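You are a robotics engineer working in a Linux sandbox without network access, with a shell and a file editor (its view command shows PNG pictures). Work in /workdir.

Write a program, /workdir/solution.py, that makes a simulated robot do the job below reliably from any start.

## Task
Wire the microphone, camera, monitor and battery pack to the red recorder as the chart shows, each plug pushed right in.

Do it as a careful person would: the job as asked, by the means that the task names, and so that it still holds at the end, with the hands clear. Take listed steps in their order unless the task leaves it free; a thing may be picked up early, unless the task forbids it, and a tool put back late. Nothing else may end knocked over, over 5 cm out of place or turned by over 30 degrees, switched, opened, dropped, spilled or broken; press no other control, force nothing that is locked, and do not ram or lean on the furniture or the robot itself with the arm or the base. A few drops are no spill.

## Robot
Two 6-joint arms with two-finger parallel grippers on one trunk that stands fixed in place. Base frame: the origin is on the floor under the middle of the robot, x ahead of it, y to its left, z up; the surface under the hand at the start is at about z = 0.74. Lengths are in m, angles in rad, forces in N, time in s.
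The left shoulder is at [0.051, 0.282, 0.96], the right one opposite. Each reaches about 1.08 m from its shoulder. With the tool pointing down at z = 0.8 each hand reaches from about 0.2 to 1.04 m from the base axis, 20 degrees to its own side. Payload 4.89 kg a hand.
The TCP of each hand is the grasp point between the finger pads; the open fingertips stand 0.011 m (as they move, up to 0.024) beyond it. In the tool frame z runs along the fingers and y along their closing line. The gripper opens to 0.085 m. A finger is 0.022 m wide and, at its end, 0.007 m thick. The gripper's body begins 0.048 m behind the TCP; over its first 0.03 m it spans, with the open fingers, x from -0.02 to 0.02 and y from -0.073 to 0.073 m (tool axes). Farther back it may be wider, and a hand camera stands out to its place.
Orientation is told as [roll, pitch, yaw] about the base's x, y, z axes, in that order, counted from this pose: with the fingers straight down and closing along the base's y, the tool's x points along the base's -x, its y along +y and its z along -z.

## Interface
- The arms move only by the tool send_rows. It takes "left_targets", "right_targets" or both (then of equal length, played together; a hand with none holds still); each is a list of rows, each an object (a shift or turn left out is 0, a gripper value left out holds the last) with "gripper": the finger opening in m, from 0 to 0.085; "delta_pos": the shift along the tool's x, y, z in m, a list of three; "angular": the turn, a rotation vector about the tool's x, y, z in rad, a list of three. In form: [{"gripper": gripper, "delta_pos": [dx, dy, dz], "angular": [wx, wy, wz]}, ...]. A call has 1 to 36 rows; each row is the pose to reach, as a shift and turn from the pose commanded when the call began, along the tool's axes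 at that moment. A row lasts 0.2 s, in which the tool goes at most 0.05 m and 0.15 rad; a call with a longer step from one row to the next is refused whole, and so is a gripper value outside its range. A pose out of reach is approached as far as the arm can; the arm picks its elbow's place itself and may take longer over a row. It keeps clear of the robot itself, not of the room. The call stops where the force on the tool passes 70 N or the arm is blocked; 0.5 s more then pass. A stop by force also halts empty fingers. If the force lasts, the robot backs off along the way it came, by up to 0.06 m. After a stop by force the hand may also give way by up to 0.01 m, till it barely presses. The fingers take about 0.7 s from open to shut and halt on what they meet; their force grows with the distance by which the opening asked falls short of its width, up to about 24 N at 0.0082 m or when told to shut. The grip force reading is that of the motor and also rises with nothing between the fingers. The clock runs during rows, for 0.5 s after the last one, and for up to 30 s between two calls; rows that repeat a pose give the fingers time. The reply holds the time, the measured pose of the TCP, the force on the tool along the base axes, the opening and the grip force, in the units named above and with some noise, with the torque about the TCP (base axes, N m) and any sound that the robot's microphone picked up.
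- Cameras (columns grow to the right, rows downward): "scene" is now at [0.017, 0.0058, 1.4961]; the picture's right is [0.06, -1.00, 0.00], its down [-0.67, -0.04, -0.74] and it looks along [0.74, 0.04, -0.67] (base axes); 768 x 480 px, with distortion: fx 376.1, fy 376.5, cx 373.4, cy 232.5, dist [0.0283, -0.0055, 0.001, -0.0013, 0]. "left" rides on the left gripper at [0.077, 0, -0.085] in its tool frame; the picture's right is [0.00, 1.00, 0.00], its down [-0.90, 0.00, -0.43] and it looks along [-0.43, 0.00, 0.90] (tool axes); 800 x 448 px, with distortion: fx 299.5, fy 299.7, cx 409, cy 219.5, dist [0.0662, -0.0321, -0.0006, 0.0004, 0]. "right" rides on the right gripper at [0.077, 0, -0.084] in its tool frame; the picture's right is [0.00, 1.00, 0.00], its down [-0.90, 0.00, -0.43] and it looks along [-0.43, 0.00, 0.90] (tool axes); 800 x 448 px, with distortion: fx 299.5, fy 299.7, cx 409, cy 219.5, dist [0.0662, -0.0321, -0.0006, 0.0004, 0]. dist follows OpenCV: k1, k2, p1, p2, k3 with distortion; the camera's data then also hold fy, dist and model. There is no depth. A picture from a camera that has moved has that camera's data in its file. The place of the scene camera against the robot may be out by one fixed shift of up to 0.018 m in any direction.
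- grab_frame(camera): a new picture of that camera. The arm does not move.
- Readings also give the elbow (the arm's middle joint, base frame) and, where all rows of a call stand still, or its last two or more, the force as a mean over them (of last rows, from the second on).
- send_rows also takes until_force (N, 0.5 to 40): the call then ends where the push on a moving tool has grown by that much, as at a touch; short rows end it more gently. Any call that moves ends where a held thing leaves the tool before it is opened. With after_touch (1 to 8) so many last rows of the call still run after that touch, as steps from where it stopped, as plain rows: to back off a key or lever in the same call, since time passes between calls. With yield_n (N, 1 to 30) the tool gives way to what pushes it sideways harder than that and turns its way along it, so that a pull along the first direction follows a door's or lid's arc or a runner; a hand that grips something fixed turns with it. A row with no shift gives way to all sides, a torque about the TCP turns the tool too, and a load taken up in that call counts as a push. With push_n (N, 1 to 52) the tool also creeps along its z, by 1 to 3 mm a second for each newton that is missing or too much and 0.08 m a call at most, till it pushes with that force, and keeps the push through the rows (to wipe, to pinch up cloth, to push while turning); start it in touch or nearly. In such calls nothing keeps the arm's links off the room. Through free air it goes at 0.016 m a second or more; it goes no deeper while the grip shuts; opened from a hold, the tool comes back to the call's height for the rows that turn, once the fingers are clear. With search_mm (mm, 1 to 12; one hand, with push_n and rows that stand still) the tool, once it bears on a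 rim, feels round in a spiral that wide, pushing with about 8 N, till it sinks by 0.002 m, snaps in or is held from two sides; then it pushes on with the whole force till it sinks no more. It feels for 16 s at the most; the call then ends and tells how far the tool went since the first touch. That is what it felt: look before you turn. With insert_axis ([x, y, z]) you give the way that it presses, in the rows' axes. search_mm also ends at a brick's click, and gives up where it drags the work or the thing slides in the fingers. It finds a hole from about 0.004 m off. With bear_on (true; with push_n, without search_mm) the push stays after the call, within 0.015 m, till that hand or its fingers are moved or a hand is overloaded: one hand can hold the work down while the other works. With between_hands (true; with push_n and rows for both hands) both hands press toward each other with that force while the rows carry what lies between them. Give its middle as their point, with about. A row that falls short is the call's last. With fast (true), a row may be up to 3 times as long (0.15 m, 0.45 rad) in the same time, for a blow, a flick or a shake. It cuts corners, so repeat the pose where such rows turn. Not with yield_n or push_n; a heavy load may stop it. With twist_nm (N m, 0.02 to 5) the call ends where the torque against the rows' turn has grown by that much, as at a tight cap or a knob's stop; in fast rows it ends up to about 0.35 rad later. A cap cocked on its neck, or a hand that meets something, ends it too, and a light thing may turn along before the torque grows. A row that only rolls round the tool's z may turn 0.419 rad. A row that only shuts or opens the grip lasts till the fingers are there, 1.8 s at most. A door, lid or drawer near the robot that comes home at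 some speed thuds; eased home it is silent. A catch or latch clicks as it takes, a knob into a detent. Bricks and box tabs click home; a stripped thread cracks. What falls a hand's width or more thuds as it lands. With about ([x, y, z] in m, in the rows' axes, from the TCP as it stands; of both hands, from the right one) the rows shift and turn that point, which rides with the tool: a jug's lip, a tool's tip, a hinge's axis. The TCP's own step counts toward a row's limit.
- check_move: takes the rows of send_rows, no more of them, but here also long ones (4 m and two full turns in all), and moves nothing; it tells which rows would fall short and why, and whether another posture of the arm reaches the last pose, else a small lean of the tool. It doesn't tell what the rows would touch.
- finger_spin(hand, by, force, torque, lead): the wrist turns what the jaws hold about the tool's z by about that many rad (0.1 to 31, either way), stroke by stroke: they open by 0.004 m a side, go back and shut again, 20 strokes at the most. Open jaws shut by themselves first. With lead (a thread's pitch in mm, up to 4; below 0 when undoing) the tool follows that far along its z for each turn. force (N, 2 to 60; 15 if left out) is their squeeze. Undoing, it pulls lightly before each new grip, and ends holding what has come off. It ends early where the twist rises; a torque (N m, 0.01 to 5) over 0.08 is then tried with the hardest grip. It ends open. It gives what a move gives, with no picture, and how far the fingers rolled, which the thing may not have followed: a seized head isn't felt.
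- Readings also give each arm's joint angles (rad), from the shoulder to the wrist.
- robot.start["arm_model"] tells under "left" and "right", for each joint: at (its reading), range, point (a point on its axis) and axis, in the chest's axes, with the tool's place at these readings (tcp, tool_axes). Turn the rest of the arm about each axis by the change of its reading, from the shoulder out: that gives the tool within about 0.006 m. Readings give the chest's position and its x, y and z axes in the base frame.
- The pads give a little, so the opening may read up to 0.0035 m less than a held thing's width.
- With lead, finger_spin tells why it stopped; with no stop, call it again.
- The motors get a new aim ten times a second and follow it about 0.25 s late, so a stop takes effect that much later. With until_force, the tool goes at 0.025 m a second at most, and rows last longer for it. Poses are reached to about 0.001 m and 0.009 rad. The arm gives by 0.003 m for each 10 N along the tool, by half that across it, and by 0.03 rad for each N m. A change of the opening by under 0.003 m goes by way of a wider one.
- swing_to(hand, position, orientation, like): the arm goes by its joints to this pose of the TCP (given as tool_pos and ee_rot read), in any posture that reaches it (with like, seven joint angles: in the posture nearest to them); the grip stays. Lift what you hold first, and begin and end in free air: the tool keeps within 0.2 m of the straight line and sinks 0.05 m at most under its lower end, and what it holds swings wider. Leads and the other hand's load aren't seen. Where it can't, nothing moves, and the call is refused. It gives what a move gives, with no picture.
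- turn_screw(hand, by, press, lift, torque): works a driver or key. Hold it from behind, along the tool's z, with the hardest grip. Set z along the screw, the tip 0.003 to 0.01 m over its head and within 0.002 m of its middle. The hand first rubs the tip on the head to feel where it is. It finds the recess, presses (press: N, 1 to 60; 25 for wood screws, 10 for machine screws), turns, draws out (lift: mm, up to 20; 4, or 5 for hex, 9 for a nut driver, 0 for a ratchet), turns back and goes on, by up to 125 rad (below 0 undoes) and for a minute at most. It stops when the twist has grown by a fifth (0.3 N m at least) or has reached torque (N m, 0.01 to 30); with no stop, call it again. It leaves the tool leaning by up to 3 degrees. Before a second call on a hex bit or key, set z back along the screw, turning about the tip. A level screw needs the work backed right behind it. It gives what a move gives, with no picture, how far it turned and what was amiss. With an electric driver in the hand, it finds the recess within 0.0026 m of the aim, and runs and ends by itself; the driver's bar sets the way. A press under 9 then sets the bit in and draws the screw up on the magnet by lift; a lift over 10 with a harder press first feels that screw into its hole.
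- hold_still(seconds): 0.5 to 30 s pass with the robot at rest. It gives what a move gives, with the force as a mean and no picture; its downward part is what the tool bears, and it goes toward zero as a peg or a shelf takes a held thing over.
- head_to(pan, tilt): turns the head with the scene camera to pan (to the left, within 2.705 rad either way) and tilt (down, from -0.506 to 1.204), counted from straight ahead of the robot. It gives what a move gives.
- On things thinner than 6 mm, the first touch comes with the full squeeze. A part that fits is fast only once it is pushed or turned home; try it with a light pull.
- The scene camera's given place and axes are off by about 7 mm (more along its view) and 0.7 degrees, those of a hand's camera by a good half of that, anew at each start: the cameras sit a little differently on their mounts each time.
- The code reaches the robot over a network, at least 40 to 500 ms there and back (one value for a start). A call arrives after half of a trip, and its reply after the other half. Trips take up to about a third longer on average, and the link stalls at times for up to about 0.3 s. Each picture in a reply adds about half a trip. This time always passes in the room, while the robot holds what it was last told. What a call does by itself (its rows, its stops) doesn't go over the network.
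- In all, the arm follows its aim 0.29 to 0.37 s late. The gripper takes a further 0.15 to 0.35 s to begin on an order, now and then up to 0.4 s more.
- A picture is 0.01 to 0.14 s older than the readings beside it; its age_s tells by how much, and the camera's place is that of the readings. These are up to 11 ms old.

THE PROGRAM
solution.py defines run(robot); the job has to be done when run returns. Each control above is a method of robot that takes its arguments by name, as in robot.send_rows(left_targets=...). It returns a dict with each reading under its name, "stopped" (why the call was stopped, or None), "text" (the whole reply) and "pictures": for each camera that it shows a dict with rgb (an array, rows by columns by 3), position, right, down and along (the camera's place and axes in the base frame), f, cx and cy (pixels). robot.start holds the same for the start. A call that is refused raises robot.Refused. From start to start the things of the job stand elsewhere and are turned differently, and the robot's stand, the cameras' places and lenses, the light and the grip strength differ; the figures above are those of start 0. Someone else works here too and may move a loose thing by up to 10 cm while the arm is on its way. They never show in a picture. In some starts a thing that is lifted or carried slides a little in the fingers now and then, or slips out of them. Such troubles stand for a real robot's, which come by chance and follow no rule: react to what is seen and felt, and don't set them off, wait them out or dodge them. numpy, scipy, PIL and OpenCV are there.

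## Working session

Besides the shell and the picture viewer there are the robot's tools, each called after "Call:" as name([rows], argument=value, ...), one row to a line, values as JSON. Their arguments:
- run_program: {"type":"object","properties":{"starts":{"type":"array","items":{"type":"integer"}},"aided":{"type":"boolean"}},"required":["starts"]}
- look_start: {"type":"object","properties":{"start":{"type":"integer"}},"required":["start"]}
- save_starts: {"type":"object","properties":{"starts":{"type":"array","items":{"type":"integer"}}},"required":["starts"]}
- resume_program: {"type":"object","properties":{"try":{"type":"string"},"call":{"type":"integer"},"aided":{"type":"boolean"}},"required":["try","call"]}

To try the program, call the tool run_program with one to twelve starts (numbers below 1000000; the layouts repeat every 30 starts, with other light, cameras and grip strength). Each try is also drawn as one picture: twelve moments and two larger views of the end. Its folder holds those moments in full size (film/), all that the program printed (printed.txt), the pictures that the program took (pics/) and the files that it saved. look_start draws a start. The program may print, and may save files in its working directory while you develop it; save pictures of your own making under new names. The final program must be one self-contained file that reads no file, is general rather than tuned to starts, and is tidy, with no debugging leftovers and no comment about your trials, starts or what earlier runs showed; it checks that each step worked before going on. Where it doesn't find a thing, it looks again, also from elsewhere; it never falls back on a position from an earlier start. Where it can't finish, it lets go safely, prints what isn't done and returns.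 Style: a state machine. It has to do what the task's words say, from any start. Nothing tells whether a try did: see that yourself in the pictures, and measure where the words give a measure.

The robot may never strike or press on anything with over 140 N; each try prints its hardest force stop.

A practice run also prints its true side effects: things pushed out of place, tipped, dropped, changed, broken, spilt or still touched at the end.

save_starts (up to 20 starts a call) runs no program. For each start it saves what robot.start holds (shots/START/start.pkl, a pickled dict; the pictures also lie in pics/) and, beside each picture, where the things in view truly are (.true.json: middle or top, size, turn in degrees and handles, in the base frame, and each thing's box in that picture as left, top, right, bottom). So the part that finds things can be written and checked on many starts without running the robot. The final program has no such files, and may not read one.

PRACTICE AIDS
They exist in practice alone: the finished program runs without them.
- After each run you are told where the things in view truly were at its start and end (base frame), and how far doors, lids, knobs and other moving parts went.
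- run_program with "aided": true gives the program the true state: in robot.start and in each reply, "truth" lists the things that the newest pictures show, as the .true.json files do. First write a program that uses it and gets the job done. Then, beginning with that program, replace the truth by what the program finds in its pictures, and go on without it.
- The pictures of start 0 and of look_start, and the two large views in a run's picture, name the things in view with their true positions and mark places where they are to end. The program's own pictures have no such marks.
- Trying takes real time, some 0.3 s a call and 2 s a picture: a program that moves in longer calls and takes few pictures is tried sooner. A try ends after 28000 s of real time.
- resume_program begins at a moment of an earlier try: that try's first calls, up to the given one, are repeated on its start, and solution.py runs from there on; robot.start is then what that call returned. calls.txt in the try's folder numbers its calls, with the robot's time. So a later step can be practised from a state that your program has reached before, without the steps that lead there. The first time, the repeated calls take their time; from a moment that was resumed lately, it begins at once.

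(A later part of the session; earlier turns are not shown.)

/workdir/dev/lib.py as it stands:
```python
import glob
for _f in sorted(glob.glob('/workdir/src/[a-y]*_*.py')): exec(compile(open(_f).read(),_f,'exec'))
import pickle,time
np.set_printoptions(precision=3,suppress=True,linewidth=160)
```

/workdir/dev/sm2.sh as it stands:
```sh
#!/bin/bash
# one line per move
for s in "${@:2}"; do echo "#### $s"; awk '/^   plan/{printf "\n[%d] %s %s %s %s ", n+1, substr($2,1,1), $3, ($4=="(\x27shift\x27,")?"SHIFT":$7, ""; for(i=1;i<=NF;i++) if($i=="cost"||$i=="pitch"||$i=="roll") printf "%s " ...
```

```bash
cd /workdir && cat src/e3_leads.py src/f_robot.py src/e2_room.py
```

```text
# ------------------------------------------------------------ finding the leads

# Things against which a lead of a colour cannot be told apart.
CAMOUFLAGE = {"red": ("recorder", "chart", "neighbours"), "blue": ("battery", "chart", "neighbours"),
              "yellow": ("chart", "neighbours"), "white": ("plate", "chart", "neighbours")}
VOXEL = 0.003
TINT_UNIT = 400   # tints are stored as whole numbers
PLUG_FIT = {"red": 0.47, "blue": 0.45, "yellow": 0.45, "white": 0.52}


def ray_lengths(origin, rays, solids):
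    """How far each ray goes before it meets one of the boxes."""
    lengths = np.full(rays.shape[:-1], 9.0)
    for pose, half in solids:
        start, inverse = pose.local(origin), 1 / (rays @ pose.R + 1e-9)
        middle, spread = -start * inverse, half * np.abs(inverse)
        enter, leave = (middle - spread).max(-1), (middle + spread).min(-1)
        lengths = np.where((enter < leave) & (enter > 0), np.minimum(lengths, enter), lengths)
    return lengths


def surround(rgb, view, rays):
    """The white tint that is left where all light things as narrow as a plug are taken away."""
    depth = (view.camera.p[2] - TABLE) / np.maximum(-rays[..., 2], 0.1) * (rays @ view.camera.R[:, 2])
    width = cv2.resize(np.float32(0.02 * view.K[0, 0] / np.maximum(depth, 0.05)), view.size)
    brightest = blur(np.maximum.reduce(cv2.split(rgb)), 1.0)
    brightest = around = cv2.morphologyEx(brightest, cv2.MORPH_CLOSE, np.ones((7, 7)))
    for least, size in ((0, 13), (13, 19), (19, 27), (27, 39), (39, 55)):
        opened = cv2.morphologyEx(brightest, cv2.MORPH_OPEN, np.ones((size, size)))
        around = np.where(width > least, opened, around)
    return tint(cv2.merge([around] * 3), "white")


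class Sight:
    """What one view tells about the leads, given where the solid things stand."""

    def __init__(self, view, room):
        def enlarged(image):
            return cv2.resize(cv2.erode(np.float32(image), np.ones((2, 2))), view.size,
                              interpolation=cv2.INTER_NEAREST)

        self.view, rgb, rays = view, view.rgb, view.rays(4)
        lengths = {name: ray_lengths(view.camera.p, rays, solids)
                   for name, solids in room.solids().items()}
        free = np.minimum.reduce(list(lengths.values()))
        self.depth = enlarged(free * (rays @ view.camera.R[:, 2]) + 0.01) * view.clear
        self.tints, votes = {}, []
        for colour in LEADS:
            backdrop = np.minimum.reduce([lengths[name] for name in CAMOUFLAGE[colour]])
            plain = view.clear * enlarged((backdrop > free) | (free == 9))
            share = tint(rgb, colour)
            self.tints[colour] = np.int16(TINT_UNIT * np.maximum(share, 0))
            if colour == "white":
                share -= surround(rgb, view, rays)
            votes.append(np.uint8(plain * (1 + 20 * ramp(share, 0.3, 1.1))))
        # One layer a colour: 0 where the view cannot tell, else from 1 (no) to 21 (yes).
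        self.votes = cv2.merge(votes)

    def sample(self, colour, points):
        """A colour's tint at points in space, and whether the view can tell it there."""
        pixels, depth = self.view.project(points)
        pixels = np.float32(pixels).reshape(-1, points.shape[-2], 2)
        values = cv2.remap(self.tints[colour], pixels, None, cv2.INTER_LINEAR) / TINT_UNIT
        votes = cv2.remap(self.votes, pixels, None, cv2.INTER_NEAREST)[..., list(LEADS).index(colour)]
        free = cv2.remap(self.depth, pixels, None, cv2.INTER_NEAREST) * (votes > 0)
        return values.reshape(depth.shape), (depth > 0.03) & (depth < free.reshape(depth.shape))

    def support(self, colour, points):
        """1 where the view shows a lead at points in space, below 0 where it shows none."""
        pixels, depth = self.view.project(points)
        values, votes, free = (cv2.remap(image, np.float32(pixels)[:, None], None, cv2.INTER_NEAREST)[:, 0]
                               for image in (self.tints[colour], self.votes, self.depth))
        votes = votes[:, list(LEADS).index(colour)]
        unsure = 0.3 if colour == "white" else 0.6 * ramp(values / TINT_UNIT, 0.3, 1.1)
        return (np.where(votes > 0, (votes - 1.0) / 16, unsure) - 0.3) * (depth > 0.03) * (depth < free)


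def find_cables(sights, room):
    """For each colour, the places (x, y, z, agreement) where the views agree on a lead."""
    corner, shape, places = room.chart.p + [-0.47, -0.54, 0.002], (200, 335), []
    for layer in range(85):
        plane = Pose(corner + layer * VOXEL * UP, np.eye(3))
        votes, voters = np.zeros((2, *shape[::-1], len(LEADS)), np.uint8)
        for sight in sights:
            homography = sight.view.homography(plane, VOXEL)
            vote, _ = lay(sight.votes, homography, shape, cv2.INTER_NEAREST)
            free, depth = lay(sight.depth, homography, shape, cv2.INTER_NEAREST)
            vote = cv2.copyTo(vote, np.uint8((depth > 0.03) & (depth < free)))
            votes += vote
            voters += vote > 0
        agreement = (votes - voters) / np.float32(20) / np.maximum(voters, 3)
        j, i, colour = np.nonzero(agreement > 0.5)
        places.append(np.column_stack([plane.p + VOXEL * np.column_stack([i, j, 0 * i]),
                                       agreement[j, i, colour], colour]))
    places = np.concatenate(places)
    places = places[Obstacles(room.boxes()).clearance(places[:, None, :3], 0, table=False) > 0.002]
    return {colour: places[places[:, 4] == k, :4] for k, colour in enumerate(LEADS)}


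def follow_lead(sights, room, colour, start, end):
    """The score and the places of the likeliest course of a cable from one plug to the other."""
    rng, solids, step = np.random.default_rng(0), Obstacles(room.boxes()), 0.012
    paths, scores = start.points([(0, 0, -0.015), (0, 0, -0.015 - step)])[None], np.zeros(1)
    for left in np.arange(LEADS[colour].length - 2 * step, 0, -step):
        stem = min(left, 0.03)
        goal = end.p - (0.015 + stem) * end.R[:, 2]
        parents = np.arange(8000) % len(paths)
        before = unit(paths[parents, -1] - paths[parents, -2])
        heading = unit(before + rng.choice((0.08, 0.25), (8000, 1)) * rng.standard_normal((8000, 3)))
        places = paths[parents, -1] + step * heading
        scores = scores[parents] + sum(sight.support(colour, places) for sight in sights)
        scores -= 4 * np.sum((heading - before) ** 2, 1)
        scores += 300 * np.minimum(solids.clearance(places[:, None], 0), 0)
        outlook = scores - 300 * np.maximum(distance(places, goal) - (left - stem), 0)
        order = np.argsort(-outlook)
        _, first = np.unique(np.round(places[order] / 0.005) @ [1, 1e3, 1e6], return_index=True)
        kept = order[np.sort(first)[:500]]
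        paths, scores = np.concatenate([paths[parents[kept]], places[kept, None]], 1), scores[kept]
    return outlook.max(), np.linspace(paths[0, :-1], paths[0, 1:], 3, endpoint=False).reshape(-1, 3)


def run_lengths(places):
    """For each place, how far the unbroken run of places stretches that it belongs to."""
    cells, cell_of = np.unique(np.round(places[:, :3] / 0.006), axis=0, return_inverse=True)
    tree = cKDTree(cells)
    count, run_of = connected_components(tree.sparse_distance_matrix(tree, 2.1))
    lengths = [0.006 * np.linalg.norm(np.ptp(cells[run_of == run], axis=0)) for run in range(count)]
    return np.array(lengths)[run_of[cell_of]]


def outline(kind, plugs, eye):
    """Points on the outlines of plugs as seen from an eye, outward directions, and lengths."""
    view = unit((plugs.inverse() @ Pose(eye, np.eye(3))).p)[:, None, :]
    rounding = 0.004
    body = np.array([THICK / 2 - rounding, kind.width / 2 - rounding, BODY / 2])
    steps = {0: (-1, 1), 1: (-1, 0, 1) if kind.flat else (-1, 1), 2: (-0.84, -0.42, 0, 0.42, 0.84)}
    edges = [(axis, side, step, 1) for axis in range(3) for side in (-1, 1) for step in steps[axis]]
    edges += [(2, side, step, 0) for side in (-1, 1) for step in (-1.25, -1.55, -1.85)]
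    axis, side, step, on_body = np.array(edges).T[..., None]
    along = np.eye(3)[np.int32(axis[:, 0])]
    normal = side * np.cross(view, along)
    share = np.linalg.norm(normal, axis=-1, keepdims=True) + 1e-9
    normal = normal / share
    points = along * step * body + (1 - along) * np.tanh(30 * normal) * body * on_body
    points += normal * [1, 1, 0] * np.where(on_body, rounding, 0.003)
    turned = np.swapaxes(plugs.R, 1, 2)
    return plugs.p[:, None] + points @ turned, normal @ turned, share[..., 0]


def outline_fit(sights, colour, plugs, reach):
    """How well the plugs' outlines show in the views (0 to 1), and in how many views."""
    total = weights = views = 0
    for sight in sights:
        points, normals, lengths = outline(LEADS[colour], plugs, sight.view.camera.p)
        inner, inner_seen = sight.sample(colour, points - reach * normals)
        outer, outer_seen = sight.sample(colour, points + reach * normals)
        seen = lengths * inner_seen * outer_seen / lengths.sum(1, keepdims=True)
        nearness = 1 / np.linalg.norm(plugs.p - sight.view.camera.p, axis=1)
        total = total + nearness * np.sum(seen * np.tanh(inner - outer), 1)
        weights = weights + nearness * (0.7 * seen.sum(1) + 0.3 * (seen.sum(1) > 0))
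        views = views + seen.sum(1)
    return total / (weights + 1), views


def lowest_point(kind, plugs):
    return plugs.p[..., 2] - np.abs(plugs.R[..., 2, :]) @ [THICK / 2, kind.width / 2, BODY / 2]


def improve(score, poses, spread, sizes):
    """The best pose near the given ones, by drawing ever closer round the best so far.

    The spread is in the poses' own axes: three shifts and three turns.
    """
    rng = np.random.default_rng(0)
    for size in sizes:
        best = poses[np.argsort(-score(poses, size))[:8]]
        steps = size * np.array(spread) * rng.standard_normal((160, 6)) * (rng.random((160, 6)) < 0.6)
        steps = Pose(steps[:, :3], Rotation.from_rotvec(steps[:, 3:]).as_matrix())
        poses = stack([best, best[np.arange(160) % len(best.p)] @ steps])
    return poses[np.argmax(score(poses, size))]


def settle_plug(sights, colour, place):
    """Fit a loose plug near a place to the views; it most likely lies flat on the table."""
    kind = LEADS[colour]

    def score(plugs, size):
        height = lowest_point(kind, plugs) - TABLE
        tilt = np.hypot(plugs.R[:, 2, 2], plugs.R[:, 2, 1] * plugs.R[:, 2, 0])
        doubt = np.tanh(tilt / 0.15) + np.tanh(np.maximum(height, 0) / 0.003)
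        return (outline_fit(sights, colour, plugs, 0.0012 + 0.002 * size)[0]
                - (0.08 if colour == "white" else 0.03) * doubt + 30 * np.minimum(height, 0))

    yaw, pitch, roll, slide = combinations(np.radians(range(0, 360, 15)), (-1, -0.5, 0, 0.5, 1),
                                           (0, np.pi / 2)[:1 + kind.flat], (-0.003, 0.003))
    R = turn(UP, yaw) @ turn(LEFT, pitch) @ frame(AHEAD, UP) @ turn(UP, roll)
    raised = Pose(place + slide[:, None] * R[..., 2], R)
    lying = raised[pitch == 0]
    lying = lying.shifted(np.outer(TABLE - lowest_point(kind, lying), UP))
    spread = (0.003, 0.003, 0.003, 0.15, 0.15, 0.3 * kind.flat)
    rough = improve(score, stack([raised, lying]), spread, (1, 0.8, 0.6, 0.5))
    slide, flip = combinations(np.arange(-0.012, 0.0121, 0.002), (0, np.pi))
    either_way = rough @ Pose(np.outer(slide, UP), turn(AHEAD, flip))
    plug = improve(score, either_way, spread, np.geomspace(0.6, 0.1, 9))
    height = lowest_point(kind, plug) - TABLE
    return plug.shifted(-height * UP) if height < 0.0035 else plug


def find_plugs(sights, colour, places, wanted):
    """The loose plugs of a lead: where it is thickest, and the views show a plug's outline."""
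    tree, found = cKDTree(places[:, :3]), []
    # A plug most likely lies low; a white patch with no cable to it may be anything.
    doubt = 0.08 * ramp(places[:, 2] - TABLE, 0.02, 0.07)
    if colour == "white":
        doubt = 2 * doubt + 0.15 * ramp(-run_lengths(places), -0.11, -0.05)
    bulk = np.array([np.sum(places[near, 3] ** 3)
                     for near in tree.query_ball_point(places[:, :3], 0.0095)])
    bulk = bulk * (1 - 3 * doubt) * (places[:, 2] < TABLE + 0.13)
    for _ in range(6 * wanted + 2):
        if sum(margin > 0.1 for margin, _ in found) >= wanted or bulk.max(initial=0) < 5:
            break
        place, its_doubt = places[np.argmax(bulk), :3], doubt[np.argmax(bulk)]
        near = [sight for sight in sights if sight.sample(colour, place[None])[1][0]]
        plug = settle_plug(near, colour, place)
        (fit,), (count,) = outline_fit(near, colour, stack([plug]), 0.0018)
        margin = fit - PLUG_FIT[colour] - its_doubt - 0.05 * max(2.5 - count, 0)
        rivals = [other for other in found if np.linalg.norm(other[1].p - plug.p) < 0.013]
        if margin > max((other[0] for other in rivals), default=0):
            found = [other for other in found if not any(other is rival for rival in rivals)]
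            found.append((margin, plug))
        if margin > 0.1:
            bulk[tree.query_ball_point(plug.p, 0.022)] = 0
        bulk[tree.query_ball_point(place, 0.016)] = 0
    return [plug for _, plug in sorted(found, key=lambda other: -other[0])[:wanted]]


def confirm_plug(sight, colour, plug):
    """A plug's pose, corrected by a close view, or None if it is not there."""
    sideways, best = unit(np.cross(UP, plug.R[:, 2]) + 1e-6 * LEFT), plug
    for size in (1, 0.5, 0.2):
        shift, slide, yaw = size * combinations(*(np.linspace(-x, x, 7) for x in (0.005, 0.006, 0.12)))
        plugs = Pose(best.p + np.outer(shift, sideways) + np.outer(slide, plug.R[:, 2]),
                     turn(UP, yaw) @ best.R)
        fits = outline_fit([sight], colour, plugs, 0.001 + 0.002 * size)[0]
        best = plugs[np.argmax(fits - 20 * np.abs(plug.local(plugs.p)[:, 2]))]
    (fit,), (seen,) = outline_fit([sight], colour, stack([best]), 0.0018)
    if seen < 0.7:
        return plug
    return best if fit > 0.45 else None


def trace_cable(places, plug):
    """Poses along the cable behind a plug, with z toward the plug."""
    line = list(plug.points([(0, 0, -0.015), (0, 0, -0.03)]))
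    for _ in range(6):
        near = places[distance(places, line[-1] + 0.016 * unit(line[-1] - line[-2])) < 0.011]
        if not len(near):
            break
        x, y, z = near.mean(0)
        line.append(np.array([x, y, z if z > TABLE + 0.01 else TABLE + CABLE / 2]))
    return [Pose(here, frame(before - after, UP)) for before, here, after in zip(line[1:], line[2:], line[3:])]


# -------------------------------------------------------------------- the robot

class Arms:
    """Moves the hands along paths in the base frame, and keeps the readings and sounds."""

    def __init__(self, robot):
        self.robot, self.reading = robot, robot.start
        self.snaps = self.pops = 0   # a plug snaps as it goes home and pops as it comes loose

    def listen(self, reply):
        heard = str(reply.get("heard"))
        self.snaps += heard.count("snap")
        self.pops += heard.count("pop")
        return reply

    def picture(self, hand):
        return self.listen(self.robot.grab_frame(camera=hand))["pictures"][hand]

    def pose(self, hand):
        R = Rotation.from_euler("xyz", self.reading[f"{hand}_ee_rot"]).as_matrix() @ FINGERS_DOWN
        return Pose(np.array(self.reading[f"{hand}_tool_pos"], float), R)

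    def opening(self, hand):
        return self.reading[f"{hand}_gripper_width"]

    def force(self, hand):
        return np.linalg.norm(self.reading[f"{hand}_ft_force"])

    def send(self, rows, **options):
        targets = {f"{hand}_targets": hand_rows for hand, hand_rows in rows.items()}
        try:
            self.reading = self.listen(self.robot.send_rows(**targets, **options))
        except self.robot.Refused as refusal:
            raise Trouble(f"a move was refused: {refusal}") from refusal
        return self.reading["stopped"]

    def rows_to(self, hand, poses, opening):
        steps = self.pose(hand).inverse() @ poses
        rows = [{"delta_pos": p.tolist(), "angular": w.tolist()}
                for p, w in zip(steps.p, Rotation.from_matrix(steps.R).as_rotvec())]
        return rows if opening is None else [dict(row, gripper=opening) for row in rows]

    def follow(self, paths, opening=None, pace=1.0, settle=0, **options):
        """Play dense paths, one a hand; returns why the move stopped, or None."""
        progress = {hand: np.r_[0, np.cumsum(rows_between(path))] for hand, path in paths.items()}
        count = max(1, int(np.ceil(max(s[-1] for s in progress.values()) / pace / 0.93)))
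        shares = np.minimum(np.arange(1, count + settle + 1) / count, 1)
        for part in np.array_split(shares, int(np.ceil(len(shares) / 36))):
            poses = {hand: path_at(path, progress[hand], part) for hand, path in paths.items()}
            stopped = self.send({hand: self.rows_to(hand, poses[hand], opening) for hand in paths},
                                **options)
            if stopped:
                return stopped
            for hand in paths:
                here, goal = self.pose(hand), poses[hand][-1]
                if distance(here.p, goal.p) > 0.015 or angle_between(here.R, goal.R) > 0.1:
                    return f"the {hand} hand fell short"
        return None

    def line(self, hand, *goals, **options):
        return self.follow({hand: straight_path(self.pose(hand), *goals)}, **options)

    def line_exactly(self, hand, goal, **options):
        """A straight move, followed up until the readings agree with the goal."""
        stopped = self.line(hand, goal, settle=1, **options)
        for _ in range(2):
            if stopped or distance(self.pose(hand).p, goal.p) < 0.0008:
                break
            stopped = self.line(hand, goal, settle=1)
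        return stopped

    def grip(self, hand, opening):
        self.send({hand: [{"gripper": opening}]})
        return self.opening(hand)

    def shift(self, hand, step, **options):
        return self.line(hand, self.pose(hand).shifted(step), **options)

    def feel_down(self, hand, push, search):
        """Press what is held straight down, feeling round for a hole; tells whether it snapped in."""
        snaps = self.snaps
        self.send({hand: [{}] * 5}, push_n=push, search_mm=search,
                  insert_axis=(self.pose(hand).R.T @ -UP).tolist())
        return self.snaps > snaps


def path_at(path, progress, shares):
    index = np.interp(shares * progress[-1], progress + 1e-9 * np.arange(len(progress)),
                      np.arange(len(progress)))
    index[shares >= 1] = len(progress) - 1
    low = np.minimum(index.astype(int), len(progress) - 2)
    t = index - low
    a, b = path[low], path[low + 1]
    rotation = Rotation.from_matrix(np.swapaxes(a.R, 1, 2) @ b.R).as_rotvec()
    return Pose(a.p + t[:, None] * (b.p - a.p), a.R @ turn(rotation, t))


# ------------------------------------------------------- the chart and the room

def find_chart(views, features, recorder):
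    """The middle of the chart's foot, from the print on its leaning face."""
    offset = features - recorder.p
    x, y, z = features[(offset[:, 2] > 0.04) & (offset[:, 0] > 0.15)
                       & (np.abs(offset[:, 1]) < 0.26)].T
    if len(x) < 30:
        raise Trouble("the chart was not seen")
    foot = x - (z - TABLE) * np.tan(CHART_LEAN)
    middle, slope = least_squares(lambda c: c[0] + c[1] * y - foot, [np.median(foot), 0],
                                  loss="cauchy", f_scale=0.002).x
    chart = on_table(middle, 0, -np.pi / 2 - np.arctan(slope))
    # Its light edges give its place sideways.
    strip = chart_panel(chart) @ Pose(np.array([-0.4, 0.02, 0]), np.eye(3))
    steps, weights = 0, 1e-3
    for view in views:
        laid, weight = view.on_plane(tint(view.rgb, "white") / 2, strip, 0.001, (800, 60))
        weight = np.minimum(weight[:, 6:], weight[:, :-6])
        steps += np.sum(weight * np.tanh(laid[:, 6:] - laid[:, :-6]), 0)
        weights += weight.sum(0)
    steps, width = steps / weights, round(1000 * CHART_WIDTH)
    edge = 0.001 * np.argmax(gaussian_filter(steps[:-width] - steps[width:], 2)) - 0.397
    return chart.shifted(chart.R[:, 0] * (edge + CHART_WIDTH / 2))


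@dataclass
class Room:
    """Where the solid things stand."""
    chart: Pose
    devices: dict

    def solids(self):
        """Boxes by name; the walls and the neighbouring work are placed by the chart."""
        bench = on_table(*self.chart.p[:2], 0)
        boxes = {name: device_boxes(name, pose) for name, pose in self.devices.items()}
        boxes["plate"] = [box(self.devices["camera"], *CAMERA_PLATE)]
        boxes["chart"] = chart_boxes(self.chart)
        boxes["walls"] = [box(bench, (0.19, -1, -1), (1, 1, 1)), box(bench, (-1, -1, -1), (1, -0.565, 1))]
        boxes["neighbours"] = [box(bench, (-0.05, 0.46, 0), (1, 1, 0.27)),
                               box(bench, (-0.36, 0.46, 0), (1, 1, 0.04))]
        boxes["table"] = [box(bench, (-0.37, -1, -0.1), (1, 1, 0))]
        return boxes

    def boxes(self):
        """All that stands above the table."""
        return [solid for name, solids in self.solids().items() if name != "table" for solid in solids]

    def mouth(self, socket):
        """The middle of a socket's opening, with the device's axes."""
        return self.devices[socket.device] @ Pose(
            np.array([socket.u, socket.v, FACE[socket.device]]), np.eye(3))

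    def seated(self, socket, spin=0.0):
        """The pose of a plug that is pushed right into a socket, turned about its own axis."""
        mouth = self.mouth(socket)
        R = frame(-UP, mouth.R[:, 0]) @ turn(UP, spin)
        return Pose(np.broadcast_to(mouth.p + BODY / 2 * UP, R.shape[:-1]), R)
```

```bash
cd /workdir && cat dev/lg.sh; dev/lg.sh 28 163 1 150 | cut -c1-190
```

```text
#!/bin/bash
# lg.sh RUN START FROMCALL TOCALL
awk -v a=$3 -v b=$4 '$1+0>=a && $1 ~ /^[0-9]+$/ && $1+0<=b {p=1} $1 ~ /^[0-9]+$/ && $1+0>b {exit} p' runs/0$1_start$2/log.txt | grep -v -E 'took|^   (blue|yellow|white|red|plan|device)' | sed -E 's/stopped in row/STOP/; s/ \((left|right) hand\)//; s/the force on the tool changed.*//; s/it sank and bears.*/sank/; s/\.[0-9]([] ])/\1/g; s/ +/ /g; s/\[ /[/g; s/ \]/]/g; s/ t[0-9]+ / /; s/w0\.0/w/' | cut -c1-110
1 l n1 p[570 240 1027.] F[-0 -0 -0] T0.03 w001 
2 r n1 p[511 -228 1089] F[0 0 0.] T0.04 w000 
3 l n6 p[680 279 1019] F[0 -0 -0] T0.03 w001 
6 l n12 p[778 200 1000] F[0 0 0] T0.03 w001 
9 l n12 p[801 140 1000] F[-0 0. 0] T0.02 w001 
12 l n9 p[869 239 999] F[-0 -0 0.] T0.02 w001 
15 l n8 p[820 320 999] F[0 -0 0] T0.03 w001 
18 l n10 p[660 318 999] F[-0 0 0] T0.05 w001 
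 snags [('red', 'chart', array([-70. , 210. , 329.8, 47]))]
== choose (call 20)
== take_caught (call 20)
21 l n6 p[579 360 1028.] F[0 -0 0.] T0.03 w001 
22 r n13 p[1035 -286 805] F[0 0 -0] T0.04 w000 
23 r n1 p[1035 -286 805] F[-0 -0 -0] T0.02 w282 
25 r n2 p[1042 -283 789] F[-0 -0 -0] T0.04 w282 
26 r n2 p[1041 -282 790.] F[-0 -0 0] T0.02 w282 
27 r n2 until=5 p[1048. -276 771.] F[0 0 -0] T0.03 w282 
28 r n1 p[1048. -276 771] F[0 0 -0] T0.02 w180 
29 r n1 until=3 p[1048 -276 769] F[0 1. 0] T0.01 w180 STOP 1: 
30 r n1 p[1048 -276 770] F[0 -1 2] T0.04 w146 
31 r n1 p[1048 -276 769] F[-0 0. 0] T0.02 w183 
32 r n1 until=5 p[1048 -276 769] F[-0 1 1] T0.04 w183 STOP 1: 
33 r n1 p[1048 -276 770] F[0 0 2.] T0.03 w146 
34 r n1 p[1048 -276 769] F[0 -0 3] T0.02 w179 
35 r n1 until=5 p[1048 -276 769] F[-0 -0 1] T0.05 w179 STOP 1: 
36 r n1 p[1048 -276 770] F[0 0 2] T0.03 w148 
37 r n1 p[1048 -276 770] F[0. 1 1.] T0.02 w148 
== hold_chart (call 37)
38 l n15 p[1024 101 823] F[0 -0 0] T0.08 w001 
39 l n2 until=6 p[1053 88 794] F[0 -0 0] T0.05 w001 STOP 2: 
== draw_out (call 39)
40 r n1 p[1048 -276 770] F[0 -1 1] T0.07 w145 
41 r n10 p[1024 -266 771] F[1 -0 0] T0.03 w139 
42 r n6 p[1011 -255 779] F[-0 0. -1] T0.05 w134 
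43 r n11 p[1002 -232. 785] F[1 -0 -2] T0.09 w134 
44 r n12 p[1001 -211 785] F[0 -2 -2.] T0.09 w133 
45 r n6 p[987 -191 797] F[0 -0 -0] T0.03 w001 THUD STOP 6: the held thing left the tool 
TROUBLE a move was stopped: STOP 6: the held thing left the tool; the commanded pose is now the measured one
== recover (call 45)
46 r n1 p[987 -191 796] F[-0 -1. 0] T0.04 w227 
47 r n2 p[977 -192 825] F[0 0. -0] T0.05 w227 
48 r n1 until=5 p[966 -192. 852] F[0 -0 0] T0.04 w227 
49 r n6 p[864 -232 1011] F[-0 -0 -0] T0.02 w227 
50 l n2 p[1032 95 818] F[-0 0 0] T0.04 w001 
51 l n1 until=5 p[1012 100 837] F[0 0. 0] T0.02 w001 
52 l n8 p[866. 205. 1010] F[-1 -0 0] T0.04 w001 
== survey (call 52)
53 r n1 p[864 -233 1011.] F[-0 -0 -0] T0.02 w000 
54 l n6 p[678 280 1021] F[-0 0 -0] T0.03 w001 
57 l n12 p[780 200 998] F[-0 0 -0] T0.02 w001 
60 l n12 p[800 140 1000] F[0. -0 -0] T0.04 w001 
63 l n9 p[871 240 999] F[-0 -0 -0] T0.01 w001 
66 l n8 p[818 320. 1000] F[-0 0 -0] T0.01 w001 
69 l n10 p[661 319 1000] F[-0 1. 0] T0.01 w001 
 snags [('red', 'chart', array([-76. , 210. , 330.2, 47]))]
== choose (call 71)
== take_caught (call 71)
72 l n5 p[580 359 1029] F[0 -0 -0] T0.01 w001 
73 r n12 p[988 -216. 806] F[-0 0 -0] T0.04 w000 
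74 r n1 p[988 -215 806] F[0 0 -0] T0.08 w221 
76 r n2 p[992 -218 792] F[0. -0 -0] T0.04 w221 
77 r n2 p[992 -217 791] F[0 0 -0] T0.04 w221 
78 r n2 p[991 -217 792] F[1 1 -0] T0.02 w221 
79 r n2 until=5 p[997. -218 773] F[-0 -0 -0] T0.02 w221 
80 r n1 p[997. -218 773] F[0. -1 0] T0.01 w185 
TROUBLE the fingers hold more than the red plug
== recover (call 80)
81 r n1 p[997. -218 773] F[-0 0 -0] T0.05 w280 
82 l n9 p[863 213 1009] F[0 0 0] T0.04 w001 
83 r n2 p[988 -218 801] F[-0 -0 -1] T0.01 w283 
84 r n1 until=6 p[981 -218 830] F[0 -0 -0] T0.06 w283 
85 r n7 p[865 -227 1011] F[0 -1 0] T0.06 w282 
== survey (call 85)
86 r n1 p[866 -227 1011] F[0 -0 0] T0.01 w000 
87 l n7 p[650 294 1041] F[-0 0 0] T0.06 w001 
90 l n12 p[753 190 1009] F[0 0 0] T0.01 w001 
93 l n12 p[789 140 1002] F[0 -0 -0] T0.05 w001 
96 l n9 p[868 229 1003] F[-0 0. 0] T0.02 w001 
99 l n8 p[784 302 1018.] F[0 -0 -0] T0.04 w001 
102 l n10 p[634 321 1004] F[-0 -0 -0] T0.02 w001 
 snags [('red', 'chart', array([-76. , 210. , 329.7, 48]))]
== choose (call 104)
== take_caught (call 104)
105 l n6 p[578 361. 1029] F[0 -0 1] T0.03 w001 
TROUBLE the left hand finds no place to hold the chart
== recover (call 105)
106 l n9 p[866 213 1009] F[0 0 0] T0.03 w001 
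107 r n8 p[866 -227 1010] F[-0 -0 -0] T0.01 w000 
== survey (call 107)
108 l n7 p[658 265 1033] F[0 -0 -0] T0.06 w001 
111 l n12 p[755 185 1006] F[0 0 0] T0.02 w001 
114 l n12 p[780. 133. 1012] F[-0 0. -1.] T0.03 w001 
117 l n9 p[836 234 1018] F[-0 0 -0] T0.05 w001 
120 l n8 p[789 312 1013] F[-0 0 0] T0.04 w001 
123 l n10 p[653. 319 1005] F[-1 0 0] T0.04 w001 
TROUBLE the chart was not seen
== recover (call 125)
== survey (call 125)
126 l n5 p[676 267 1023] F[0 0 0] T0.05 w001 
129 l n12 p[765 196 1000] F[0. -0 -0] T0.05 w001 
132 l n12 p[785 129 1021] F[-0 -0 -0] T0.02 w001 
135 l n9 p[862 231 1012] F[0 0. -0] T0.03 w001 
138 l n8 p[780 303 1004] F[0 -0 0] T0.08 w001 
141 l n10 p[652 330 1016] F[0 0 -0] T0.02 w001 
 snags [('red', 'chart', array([-76. , 210. , 329. , 49]))]
== choose (call 143)
== take (call 143)
144 l n5 p[579 361. 1030] F[-0 -0 -0] T0.03 w001 
145 r n13 p[886 -191 791] F[0 -0 -1.] T0.02 w000 
146 r n1 p[886 -191 791] F[0 -0 0] T0.03 w301 
148 r n2 p[889 -203 781.] F[0 1 0.] T0.04 w301 
149 r n2 until=5 p[893 -218 767] F[0 0 0] T0.03 w301 
150 r n1 p[893 -218 768] F[0 -0 0] T0.04 w219 
```

```bash
cd /workdir && dev/lg.sh 28 176 10 135 | cut -c1-190
```

```text
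12 l n9 p[869 241 999] F[0 -0 0] T0.04 w000 
15 l n8 p[820 319 1000] F[0 0 0.] T0.03 w000 
18 l n10 p[661 318 1000] F[0 0 0] T0.02 w000 
 snags [('red', 'chart', array([210. , 189. , 52.9, 63.]))]
== choose (call 20)
== take_caught (call 20)
21 r n6 p[579 -359 1032] F[0 -0 0.] T0.02 w000 
22 l n15 p[1027 263 802] F[1 -0 0] T0.07 w000 
23 l n1 p[1027 263 802] F[0 -0 -0] T0.02 w278 
25 l n2 p[1036 259 790] F[0 -0 0] T0.04 w278 
26 l n2 p[1037 260 789] F[0 -0 -0] T0.02 w278 
27 l n2 p[1036 259 789] F[0 0 0] T0.03 w278 
28 l n2 until=5 p[1042 255 772] F[-0 0 0] T0.05 w278 
29 l n1 p[1042 255 772] F[-0 0 0] T0.05 w179 
30 l n1 until=3 p[1042 255 769] F[1. 0 0] T0.01 w176 STOP 1: 
31 l n1 p[1042 255 770] F[-1 1 1] T0.07 w135 
32 l n1 p[1042. 255 770] F[-0 -0 0] T0.03 w135 
== lead_round (call 32)
33 r n18 p[1032 -268 803.] F[0 -0 0] T0.02 w000 
34 r n1 p[1032 -268 803] F[-0 -0 -0] T0.01 w282 
TROUBLE the red plug is not where it was seen
== recover (call 35)
36 l n1 p[1041 255 770] F[-0 -0 -0] T0.04 w232 
37 r n2 p[1019 -268 830] F[0 -0 -0] T0.02 w282 
38 r n1 until=5 p[1006 -268 856] F[0 0 0] T0.02 w282 
39 r n20 p[867 -234 1011] F[0 0 -0] T0.03 w282 
40 l n2 p[1032 264 797] F[-0 0 -0] T0.04 w232 
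41 l n1 until=5 p[1022 273 824] F[0 -0 0.] T0.02 w232 
42 l n17 p[867 204 1008] F[0 -1 -0] T0.07 w232 
== survey (call 42)
43 l n1 p[867 204. 1008] F[-0 -0 0] T0.05 w000 
44 r n1 p[867 -234 1011] F[0 0 0] T0.04 w000 
45 l n6 p[681 281 1021] F[0 0 -0] T0.02 w000 
48 l n12 p[779. 198 1000] F[-0 -0 0.] T0.04 w000 
51 l n12 p[799 140 999] F[-0 0 0] T0.05 w000 
54 l n9 p[871 238 999.] F[0 0 0] T0.03 w000 
57 l n8 p[817 322 1000] F[0 -0 0] T0.05 w000 
60 l n10 p[661. 318 999] F[-0 -0 -0] T0.03 w000 
 snags [('red', 'chart', array([-23. , 191. , 284. , 60]))]
== choose (call 62)
== take_caught (call 62)
63 l n6 p[578 361 1029] F[-0 1 -0] T0.03 w000 
64 r n13 p[1020 -261 804] F[0 0 0.] T0.01 w000 
65 r n1 p[1020 -261 804] F[0. 0. 0] T0.05 w322 
67 r n2 p[1027. -263 789] F[0. -0 0] T0.01 w322 
68 r n2 until=5 p[1033 -263 772] F[0. 0 -0] T0.04 w322 
69 r n1 p[1033 -263 772] F[-0 0. 0] T0.05 w185 
70 r n1 until=3 p[1033. -263 768] F[-0 0 -0] T0.02 w182 STOP 1: 
71 r n1 p[1032 -263 770.] F[0. -0 2.] T0.03 w143 
72 r n1 p[1033 -263 769] F[-0 0 0] T0.02 w180 
73 r n1 until=5 p[1034 -263 768] F[-0 0 2.] T0.04 w180 STOP 1: 
74 r n1 p[1033 -262 769] F[-0 -0 2] T0.04 w146 
75 r n1 p[1033 -263. 768] F[-1. -0 -0] T0.04 w180 
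76 r n1 until=5 p[1034. -262 768] F[0 0 0] T0.01 w180 STOP 1: 
77 r n1 p[1034. -262 769] F[-0 0 3] T0.06 w142 
78 r n1 p[1033 -262 769] F[-0 0 2] T0.05 w142 
== hold_chart (call 78)
79 l n17 p[1032 122 822] F[0 2 -0] T0.03 w000 
80 l n2 until=6 p[1057 104 795] F[-1. 0 0] T0.08 w000 STOP 2: 
== draw_out (call 80)
81 r n1 p[1033 -262 770] F[-1 1 3] T0.08 w142 
82 r n5 p[1026 -258 771] F[2 2 2] T0.16 w138 
83 r n6 p[1010 -245 778] F[1 1 -1] T0.02 w138 
84 r n12 p[1002 -226 786] F[0 0 -2] T0.06 w138 
85 r n13 p[1001 -210 786] F[0 -0 -1] T0.09 w138 
86 r n6 p[992 -194. 794] F[2 0 -1] T0.05 w131 
87 r n2 p[981 -175 800] F[3 -2 -2] T0.08 w131 
88 r n6 p[959 -142 810.] F[2 -1 -2] T0.05 w131 
89 r n3 p[941 -120 816] F[2 -0 -1] T0.01 w131 
90 r n3 p[921 -97 828] F[4 -0 -2] T0.03 w131 
91 r n3 p[901. -74 836] F[3 -0 -2] T0.02 w131 
92 r n3 p[879 -50 846] F[-0 -0 0] T0.05 w131 
93 r n2 p[860 -34 854] F[0 0. -0] T0.05 w131 
94 r n3 p[839 -13. 863] F[0 0 0.] T0.03 w131 
95 r n3 p[815 3 861] F[-0 -0 -0] T0.04 w131 
96 r n2 p[791 18 862] F[-0 0 0] T0.02 w131 
97 r n2 p[767 36 862] F[0 0 0] T0.00 w131 
98 l n2 p[1037 116 815] F[-0 -0 -0] T0.04 w000 
99 l n1 until=5 p[1020 127 837] F[0 -0 0] T0.03 w000 
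100 l n16 p[578 359. 1031] F[-0 0. 0.] T0.04 w000 
== lay_down (call 100)
101 r n13 until=3 p[1023 -263 791] F[0 1 -0] T0.03 w131 
102 r n1 until=4 p[1025 -262 773.] F[0 1 0] T0.05 w131 
== let_go (call 102)
103 r n1 p[1025 -262 773] F[-0 0 -0] T0.03 w231 
104 r n2 p[1015 -265 801] F[-0 0 -0] T0.02 w231 
105 r n1 until=4 p[1004. -266 829] F[-0 -0 0] T0.03 w231 
106 r n15 p[866 -233 1010] F[-0 -0 0.] T0.03 w231 
== survey (call 106)
107 r n1 p[866 -233 1010] F[0 -0 -0] T0.02 w000 
108 l n6 p[680 280. 1020] F[-0 0 -0] T0.02 w000 
111 l n12 p[779 200 1000] F[0 0 0.] T0.04 w000 
114 l n12 p[800 139 1000] F[0 0 -0] T0.02 w000 
117 l n9 p[869 240 1000.] F[-0 -0 0] T0.05 w000 
120 l n8 p[820 319 999] F[0 -0 0.] T0.02 w000 
123 l n10 p[660 320 1000] F[0 0 0] T0.02 w000 
 snags [('red', 'chart', array([-44. , 144. , 316.8, 78]))]
== choose (call 125)
== take (call 125)
126 l n6 p[579 359 1029] F[0 0. 0] T0.02 w000 
127 r n13 p[871 -305 791] F[0 0 -0] T0.01 w000 
128 r n1 p[872 -305 791] F[-0 -0 0] T0.02 w342 
130 r n2 p[877 -313 781] F[0 0 0] T0.04 w342 
131 r n2 p[877 -314 781] F[0 0 0] T0.02 w342 
132 r n2 until=5 p[881 -327 768] F[0. -0 0.] T0.03 w342 
133 r n1 p[881 -326 769] F[0 0 2] T0.04 w220 
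134 r n2 p[881 -328. 797] F[0 0 0] T0.07 w213 
== aim (call 134)
135 r n14 until=3 p[768 -20 887] F[1 1 0] T0.03 w213 
 inhand err [-0 0 1] mouth moved [0. 0. 0.]
== insert (call 136)
```

```bash
cd /workdir && ls runs/028_start163 | head -50; ls runs/028_start163/film | head -20; cat dev/rv.py; cat dev/cl.py; cat src/b_arm.py
```

```text
001_survey.pkl
002_choose.pkl
003_take_caught.pkl
004_recover.pkl
005_survey.pkl
006_choose.pkl
007_take_caught.pkl
008_recover.pkl
009_survey.pkl
010_choose.pkl
011_recover.pkl
012_survey.pkl
013_recover.pkl
014_survey.pkl
015_choose.pkl
016_take.pkl
017_aim.pkl
018_let_go.pkl
019_look.pkl
020_choose.pkl
021_take.pkl
022_recover.pkl
023_look.pkl
024_choose.pkl
025_take.pkl
026_recover.pkl
027_look.pkl
028_choose.pkl
029_take.pkl
030_let_go.pkl
031_look.pkl
032_choose.pkl
033_take.pkl
034_aim.pkl
035_recover.pkl
036_look.pkl
037_choose.pkl
038_take.pkl
039_aim.pkl
040_let_go.pkl
041_look.pkl
042_choose.pkl
043_take.pkl
044_aim.pkl
045_let_go.pkl
046_look.pkl
047_choose.pkl
048_take.pkl
049_aim.pkl
050_let_go.pkl
00_0s.png
01_63s.png
02_117s.png
03_174s.png
04_283s.png
05_446s.png
06_700s.png
07_916s.png
08_1156s.png
09_1364s.png
10_1695s.png
11_2062s.png
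# raw pictures: RUN:START:FILE[.INDEX]
exec(open('dev/lib.py').read()); exec(open('dev/rp.py').read())
ims=[]; k=float(__import__('os').environ.get('K',0.6))
for arg in sys.argv[1:]:
    r,s,*ns=arg.split(':')
    for n in ns:
        n,*idx=n.split('.'); f=glob.glob(f'runs/{int(r):03d}_start{s}/{int(n):03d}_*.pkl')[0]; b,a,V=load(f)
        for i in map(int,idx or [0]): ims.append(txt(cv2.resize(bgr(V[i],0.8),None,fx=k,fy=k,interpolation=cv2.INTER_AREA),f'{s} {f.split("/")[-1][:-4]} {i}'))
mont(ims,int(1500/(800*k)),'view/a.png')
# cable clouds, top and front: RUN:START:N ...
exec(open('dev/lib.py').read()); exec(open('dev/rp.py').read())
COL=dict(red=(0,0,255),blue=(255,120,0),yellow=(0,255,255),white=(255,255,255))
def draw(sc,label,extra=()):
    im=np.zeros((400,500,3),np.uint8); c=sc.room.chart.p
    top=lambda p:np.int32(np.stack([250-520*(p[...,1]-c[1]),20-520*(p[...,0]-c[0])],-1)); fr=lambda p:np.int32(np.stack([250-520*(p[...,1]-c[1]),390-520*(p[...,2]-TABLE)],-1))
    for n,P in sc.room.devices.items():
        for u0,u1,v0,v1,t in SOLIDS[n]:
            cv2.polylines(im,[top(P.points([(u0,v0,0),(u1,v0,0),(u1,v1,0),(u0,v1,0)]))],True,(90,90,90)); cv2.polylines(im,[fr(P.points([(u0,v0,0),(u1,v0,0),(u1,v0,t),(u0,v0,t)]))],True,(90,90,90))
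    cv2.polylines(im,[top(sc.room.chart.points([(-.21,0,0),(.21,0,0)]))],False,(90,90,90))
    for col,B in COL.items():
        for f in (top,fr):
            q=f(sc.cables[col]); q=q[(q>=0).all(1)&(q[:,0]<500)&(q[:,1]<400)]; im[q[:,1],q[:,0]]=B
            for e in sc.ends(col): cv2.circle(im,tuple(f(e).tolist()),4,B)
    for pts in extra:
        for f in (top,fr): cv2.polylines(im,[f(pts)],False,(0,255,0))
    return txt(im,label)
if __name__=='__main__':
    ims=[]
    for arg in sys.argv[1:]:
        r,s,*ns=arg.split(':')
        for n in ns:
            f=glob.glob(f'runs/{int(r):03d}_start{s}/{int(n):03d}_*.pkl')[0]; sc=_unplain(pickle.load(open(f,'rb'))['after'])['scene']
            ims.append(draw(sc,f'{s} {f.split("/")[-1][:-4]}'))
    mont(ims,3,'view/a.png')
# ---------------------------------------------------------- the arms as solids

FINGERS_DOWN = np.diag([-1.0, 1.0, -1.0])
ARM_BASE = np.array([0.06, 0.42, 0.96])
UPPER_ARM, FOREARM, WRIST_OFFSET, WRIST_LINK, HAND_LENGTH = 0.425, 0.392, 0.134, 0.1, 0.242
FINGERTIP = 0.0235
ROLL_LIMIT = 2.88


def mirror(hand):
    return np.array([1.0, SIDE[hand], 1.0])


def tilted(hand, p, about_x, about_y, about_z):
    """A tool pose given in degrees for the left hand, mirrored for the right."""
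    R = Rotation.from_euler("zxy", [about_z, about_x, about_y], degrees=True).as_matrix()
    m = mirror(hand)
    return Pose(np.asarray(p) * m, R @ FINGERS_DOWN * np.outer(m, m))


class Posture:
    """The arm's links for a stack of tool places and tool directions."""

    def __init__(self, hand, p, z):
        self.m = mirror(hand)
        z = z * self.m
        wrist = p * self.m - HAND_LENGTH * z - ARM_BASE
        radius = np.maximum(np.hypot(wrist[:, 0], wrist[:, 1]), 0.2)
        swing = yaw_of(wrist) + np.arcsin(WRIST_OFFSET / radius)
        self.out = np.column_stack([np.cos(swing), np.sin(swing), 0 * swing])
        self.across = np.cross(UP, self.out)
        self.z, self.wrist = z, wrist
        self.neutral_x = unit(np.cross(self.across, z))
        self.link = wrist + WRIST_LINK * self.neutral_x
        x, height = np.sum(self.link * self.out, 1), self.link[:, 2]
        self.span = np.hypot(x, height)
        cos_bend = (self.span ** 2 - UPPER_ARM ** 2 - FOREARM ** 2) / (2 * UPPER_ARM * FOREARM)
        bend = np.arccos(np.clip(cos_bend, -1, 1))
        lift = np.arctan2(x, height) - np.arctan2(FOREARM * np.sin(bend),
                                                  UPPER_ARM + FOREARM * np.cos(bend))
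        self.elbow = UPPER_ARM * (np.sin(lift)[:, None] * self.out + np.cos(lift)[:, None] * UP)
        # Room, in m, left to the stretched and folded elbow and to the straight wrist.
        self.room = np.minimum.reduce([UPPER_ARM + FOREARM - 0.004 - self.span, self.span - 0.25,
                                       0.2 * (0.92 - np.abs(np.sum(z * self.across, 1)))])

    def roll_of(self, R):
        x = R[..., 0] * self.m
        return np.arctan2(np.sum(x * np.cross(self.z, self.neutral_x), 1),
                          np.sum(x * self.neutral_x, 1))

    def axes_at(self, roll):
        x = (np.cos(roll)[:, None] * self.neutral_x
             + np.sin(roll)[:, None] * np.cross(self.z, self.neutral_x))
        return frame(self.z * self.m, x * self.m)

    def balls(self):
        """Centres and radii of balls that cover the links up to the wrist."""
        across, link = self.across, self.link
        fore_end = link + 0.127 * across
        balls = [(t * self.elbow - 0.138 * across, 0.065) for t in (0.7, 1.0)]
        balls += [(self.elbow, 0.07)]
        balls += [(self.elbow + t * (fore_end - self.elbow), 0.05) for t in np.linspace(0.2, 1, 7)]
        balls += [(link + t * across, 0.046) for t in (0.15, 0.065, 0.0)]
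        balls += [(link + t * across - 0.025 * UP, 0.05) for t in (0.127, 0.065)]
        balls += [(link + t * self.neutral_x, 0.045) for t in (0.025, -0.05)]
        centres = np.stack([centre for centre, _ in balls], 1)
        return (centres + ARM_BASE) * self.m, np.array([radius for _, radius in balls])


def hand_balls(opening):
    """Balls (x, y, z, radius) that cover the gripper, in tool axes."""
    half = opening / 2
    finger = [(x, half + y, z, r) for x in (-0.006, 0.006)
              for y, z, r in ((0.003, 0.019, 0.005), (0.005, 0.008, 0.007), (0.006, -0.004, 0.007))]
    finger += [(0, 0.6 * half + 0.018, -0.022, 0.016), (0, 0.4 * half + 0.030, -0.046, 0.019),
               (0, 0.048, -0.070, 0.020)]
    body = [(0, 0, -0.062, 0.026), (0, 0, -0.09, 0.038), (-0.036, 0, -0.102, 0.022)]
    body += [(0, 0, z, 0.043) for z in np.linspace(-0.125, -0.275, 5)]
    camera = [(0.082, 0, -0.100, 0.021), (0.056, 0, -0.114, 0.014)]
    return np.array(finger + [(x, -y, z, r) for x, y, z, r in finger] + body + camera)


def finger_balls(opening):
    return hand_balls(opening)[np.r_[0:6, 9:15]]


def body_balls(opening):
    return np.delete(hand_balls(opening), np.r_[0:6, 9:15], 0)


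def plug_balls(kind):
    """Balls that cover a plug, in its axes: z toward the tip, y across its width."""
    side = (kind.width - THICK) / 2
    balls = [(0, y, z, 0.0068) for y in {-side, side} for z in (-0.009, 0, 0.009)]
    return np.array(balls + [(0, 0, BODY / 2 + kind.tip - 0.003, 0.003), (0, 0, -0.021, 0.004)])


def placed(pose, balls):
    return np.column_stack([pose.points(balls[:, :3]), balls[:, 3]])


def arm_balls(hand, poses, tool):
    """Centres and radii of the balls on tool and arm, and the room left to the joints."""
    posture = Posture(hand, poses.p, poses.R[..., 2])
    centres, radii = posture.balls()
    room = np.minimum(posture.room, 0.1 * (ROLL_LIMIT - np.abs(posture.roll_of(poses.R))))
    return (np.concatenate([poses.points(tool[:, :3]), centres], 1),
            np.concatenate([tool[:, 3], radii]), room)


def arm_at(hand, pose, tool):
    centres, radii, _ = arm_balls(hand, stack([pose]), tool)
    return np.column_stack([centres[0], radii])
```

```bash
cd /workdir && python3 dev/rv.py 28:163:3.0 28:163:5.6.7.8.9 28:163:7.0 28:176:3.0 28:176:4.0 2>&1 | tail -3; ls runs/028_start176 | head -14
```

```text
001_survey.pkl
002_choose.pkl
003_take_caught.pkl
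004_lead_round.pkl
005_recover.pkl
006_survey.pkl
007_choose.pkl
008_take_caught.pkl
009_let_go.pkl
010_survey.pkl
011_choose.pkl
012_take.pkl
013_aim.pkl
014_let_go.pkl
```

View /workdir/view/a.png

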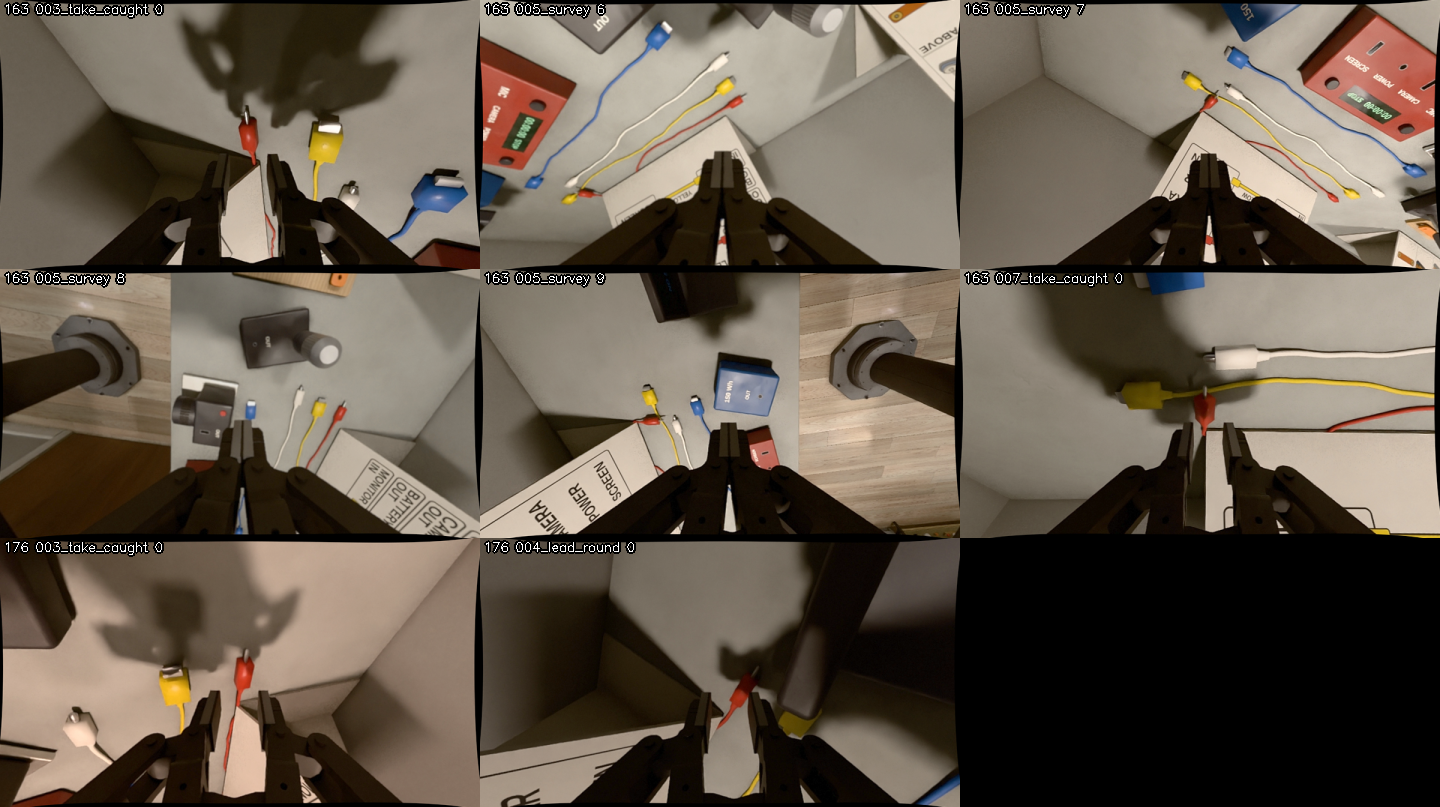

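```bash
cd /workdir && dev/sm2.sh 28 176 | cut -c1-200; python3 dev/cl.py 28:176:1:6:10 28:171:1:6:10 2>&1 | tail -3; ls runs/028_start171 | head -14
```

```text
#### 176

[3] l red SHIFT 10.8/13.0 110 -18 lead_round !the red plug is not where it was seen 
[8] r red SHIFT 13.4/15.2 100 18 draw_out 
[11] r blue recorder 3.9/4.5 45 6 (125) snap 
[16] l blue camera 6.7/8.6 65 -12 (156) !a move was stopped: stopped in row 2 (left ha 
[21] l blue camera 5.3/10.2 65 -6 (198) !the blue plug in camera OUT did not go in 
[26] l blue camera 6.7/18.0 75 -12 (238) snap 
[31] r white SHIFT 10.5/21.9 90 -18 (277) 
[35] r white battery 0.3/0.6 45 0 (312) snap 
[40] r yellow monitor 6.6/18.0 55 12 (342) snap 
[45] r yellow SHIFT 8.9/27.2 70 -18 (382) 
[49] r yellow recorder 1.2/10.1 35 0 (427) snap 
[54] r white recorder 7.1/11.3 55 -6 (461) snap 
[59] r red SHIFT 15.8/57.9 90 18 (493) 
[63] r red recorder 3.2/12.9 65 6 (531) snap !noplug 
[74] l red SHIFT 12.2/52.6 80 -18 (605) !the fingers met something on their way to the !noplug 
001_survey.pkl
002_choose.pkl
003_take_caught.pkl
004_lead_round.pkl
005_recover.pkl
006_survey.pkl
007_choose.pkl
008_take_caught.pkl
009_let_go.pkl
010_survey.pkl
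011_choose.pkl
012_take.pkl
013_aim.pkl
014_let_go.pkl
```

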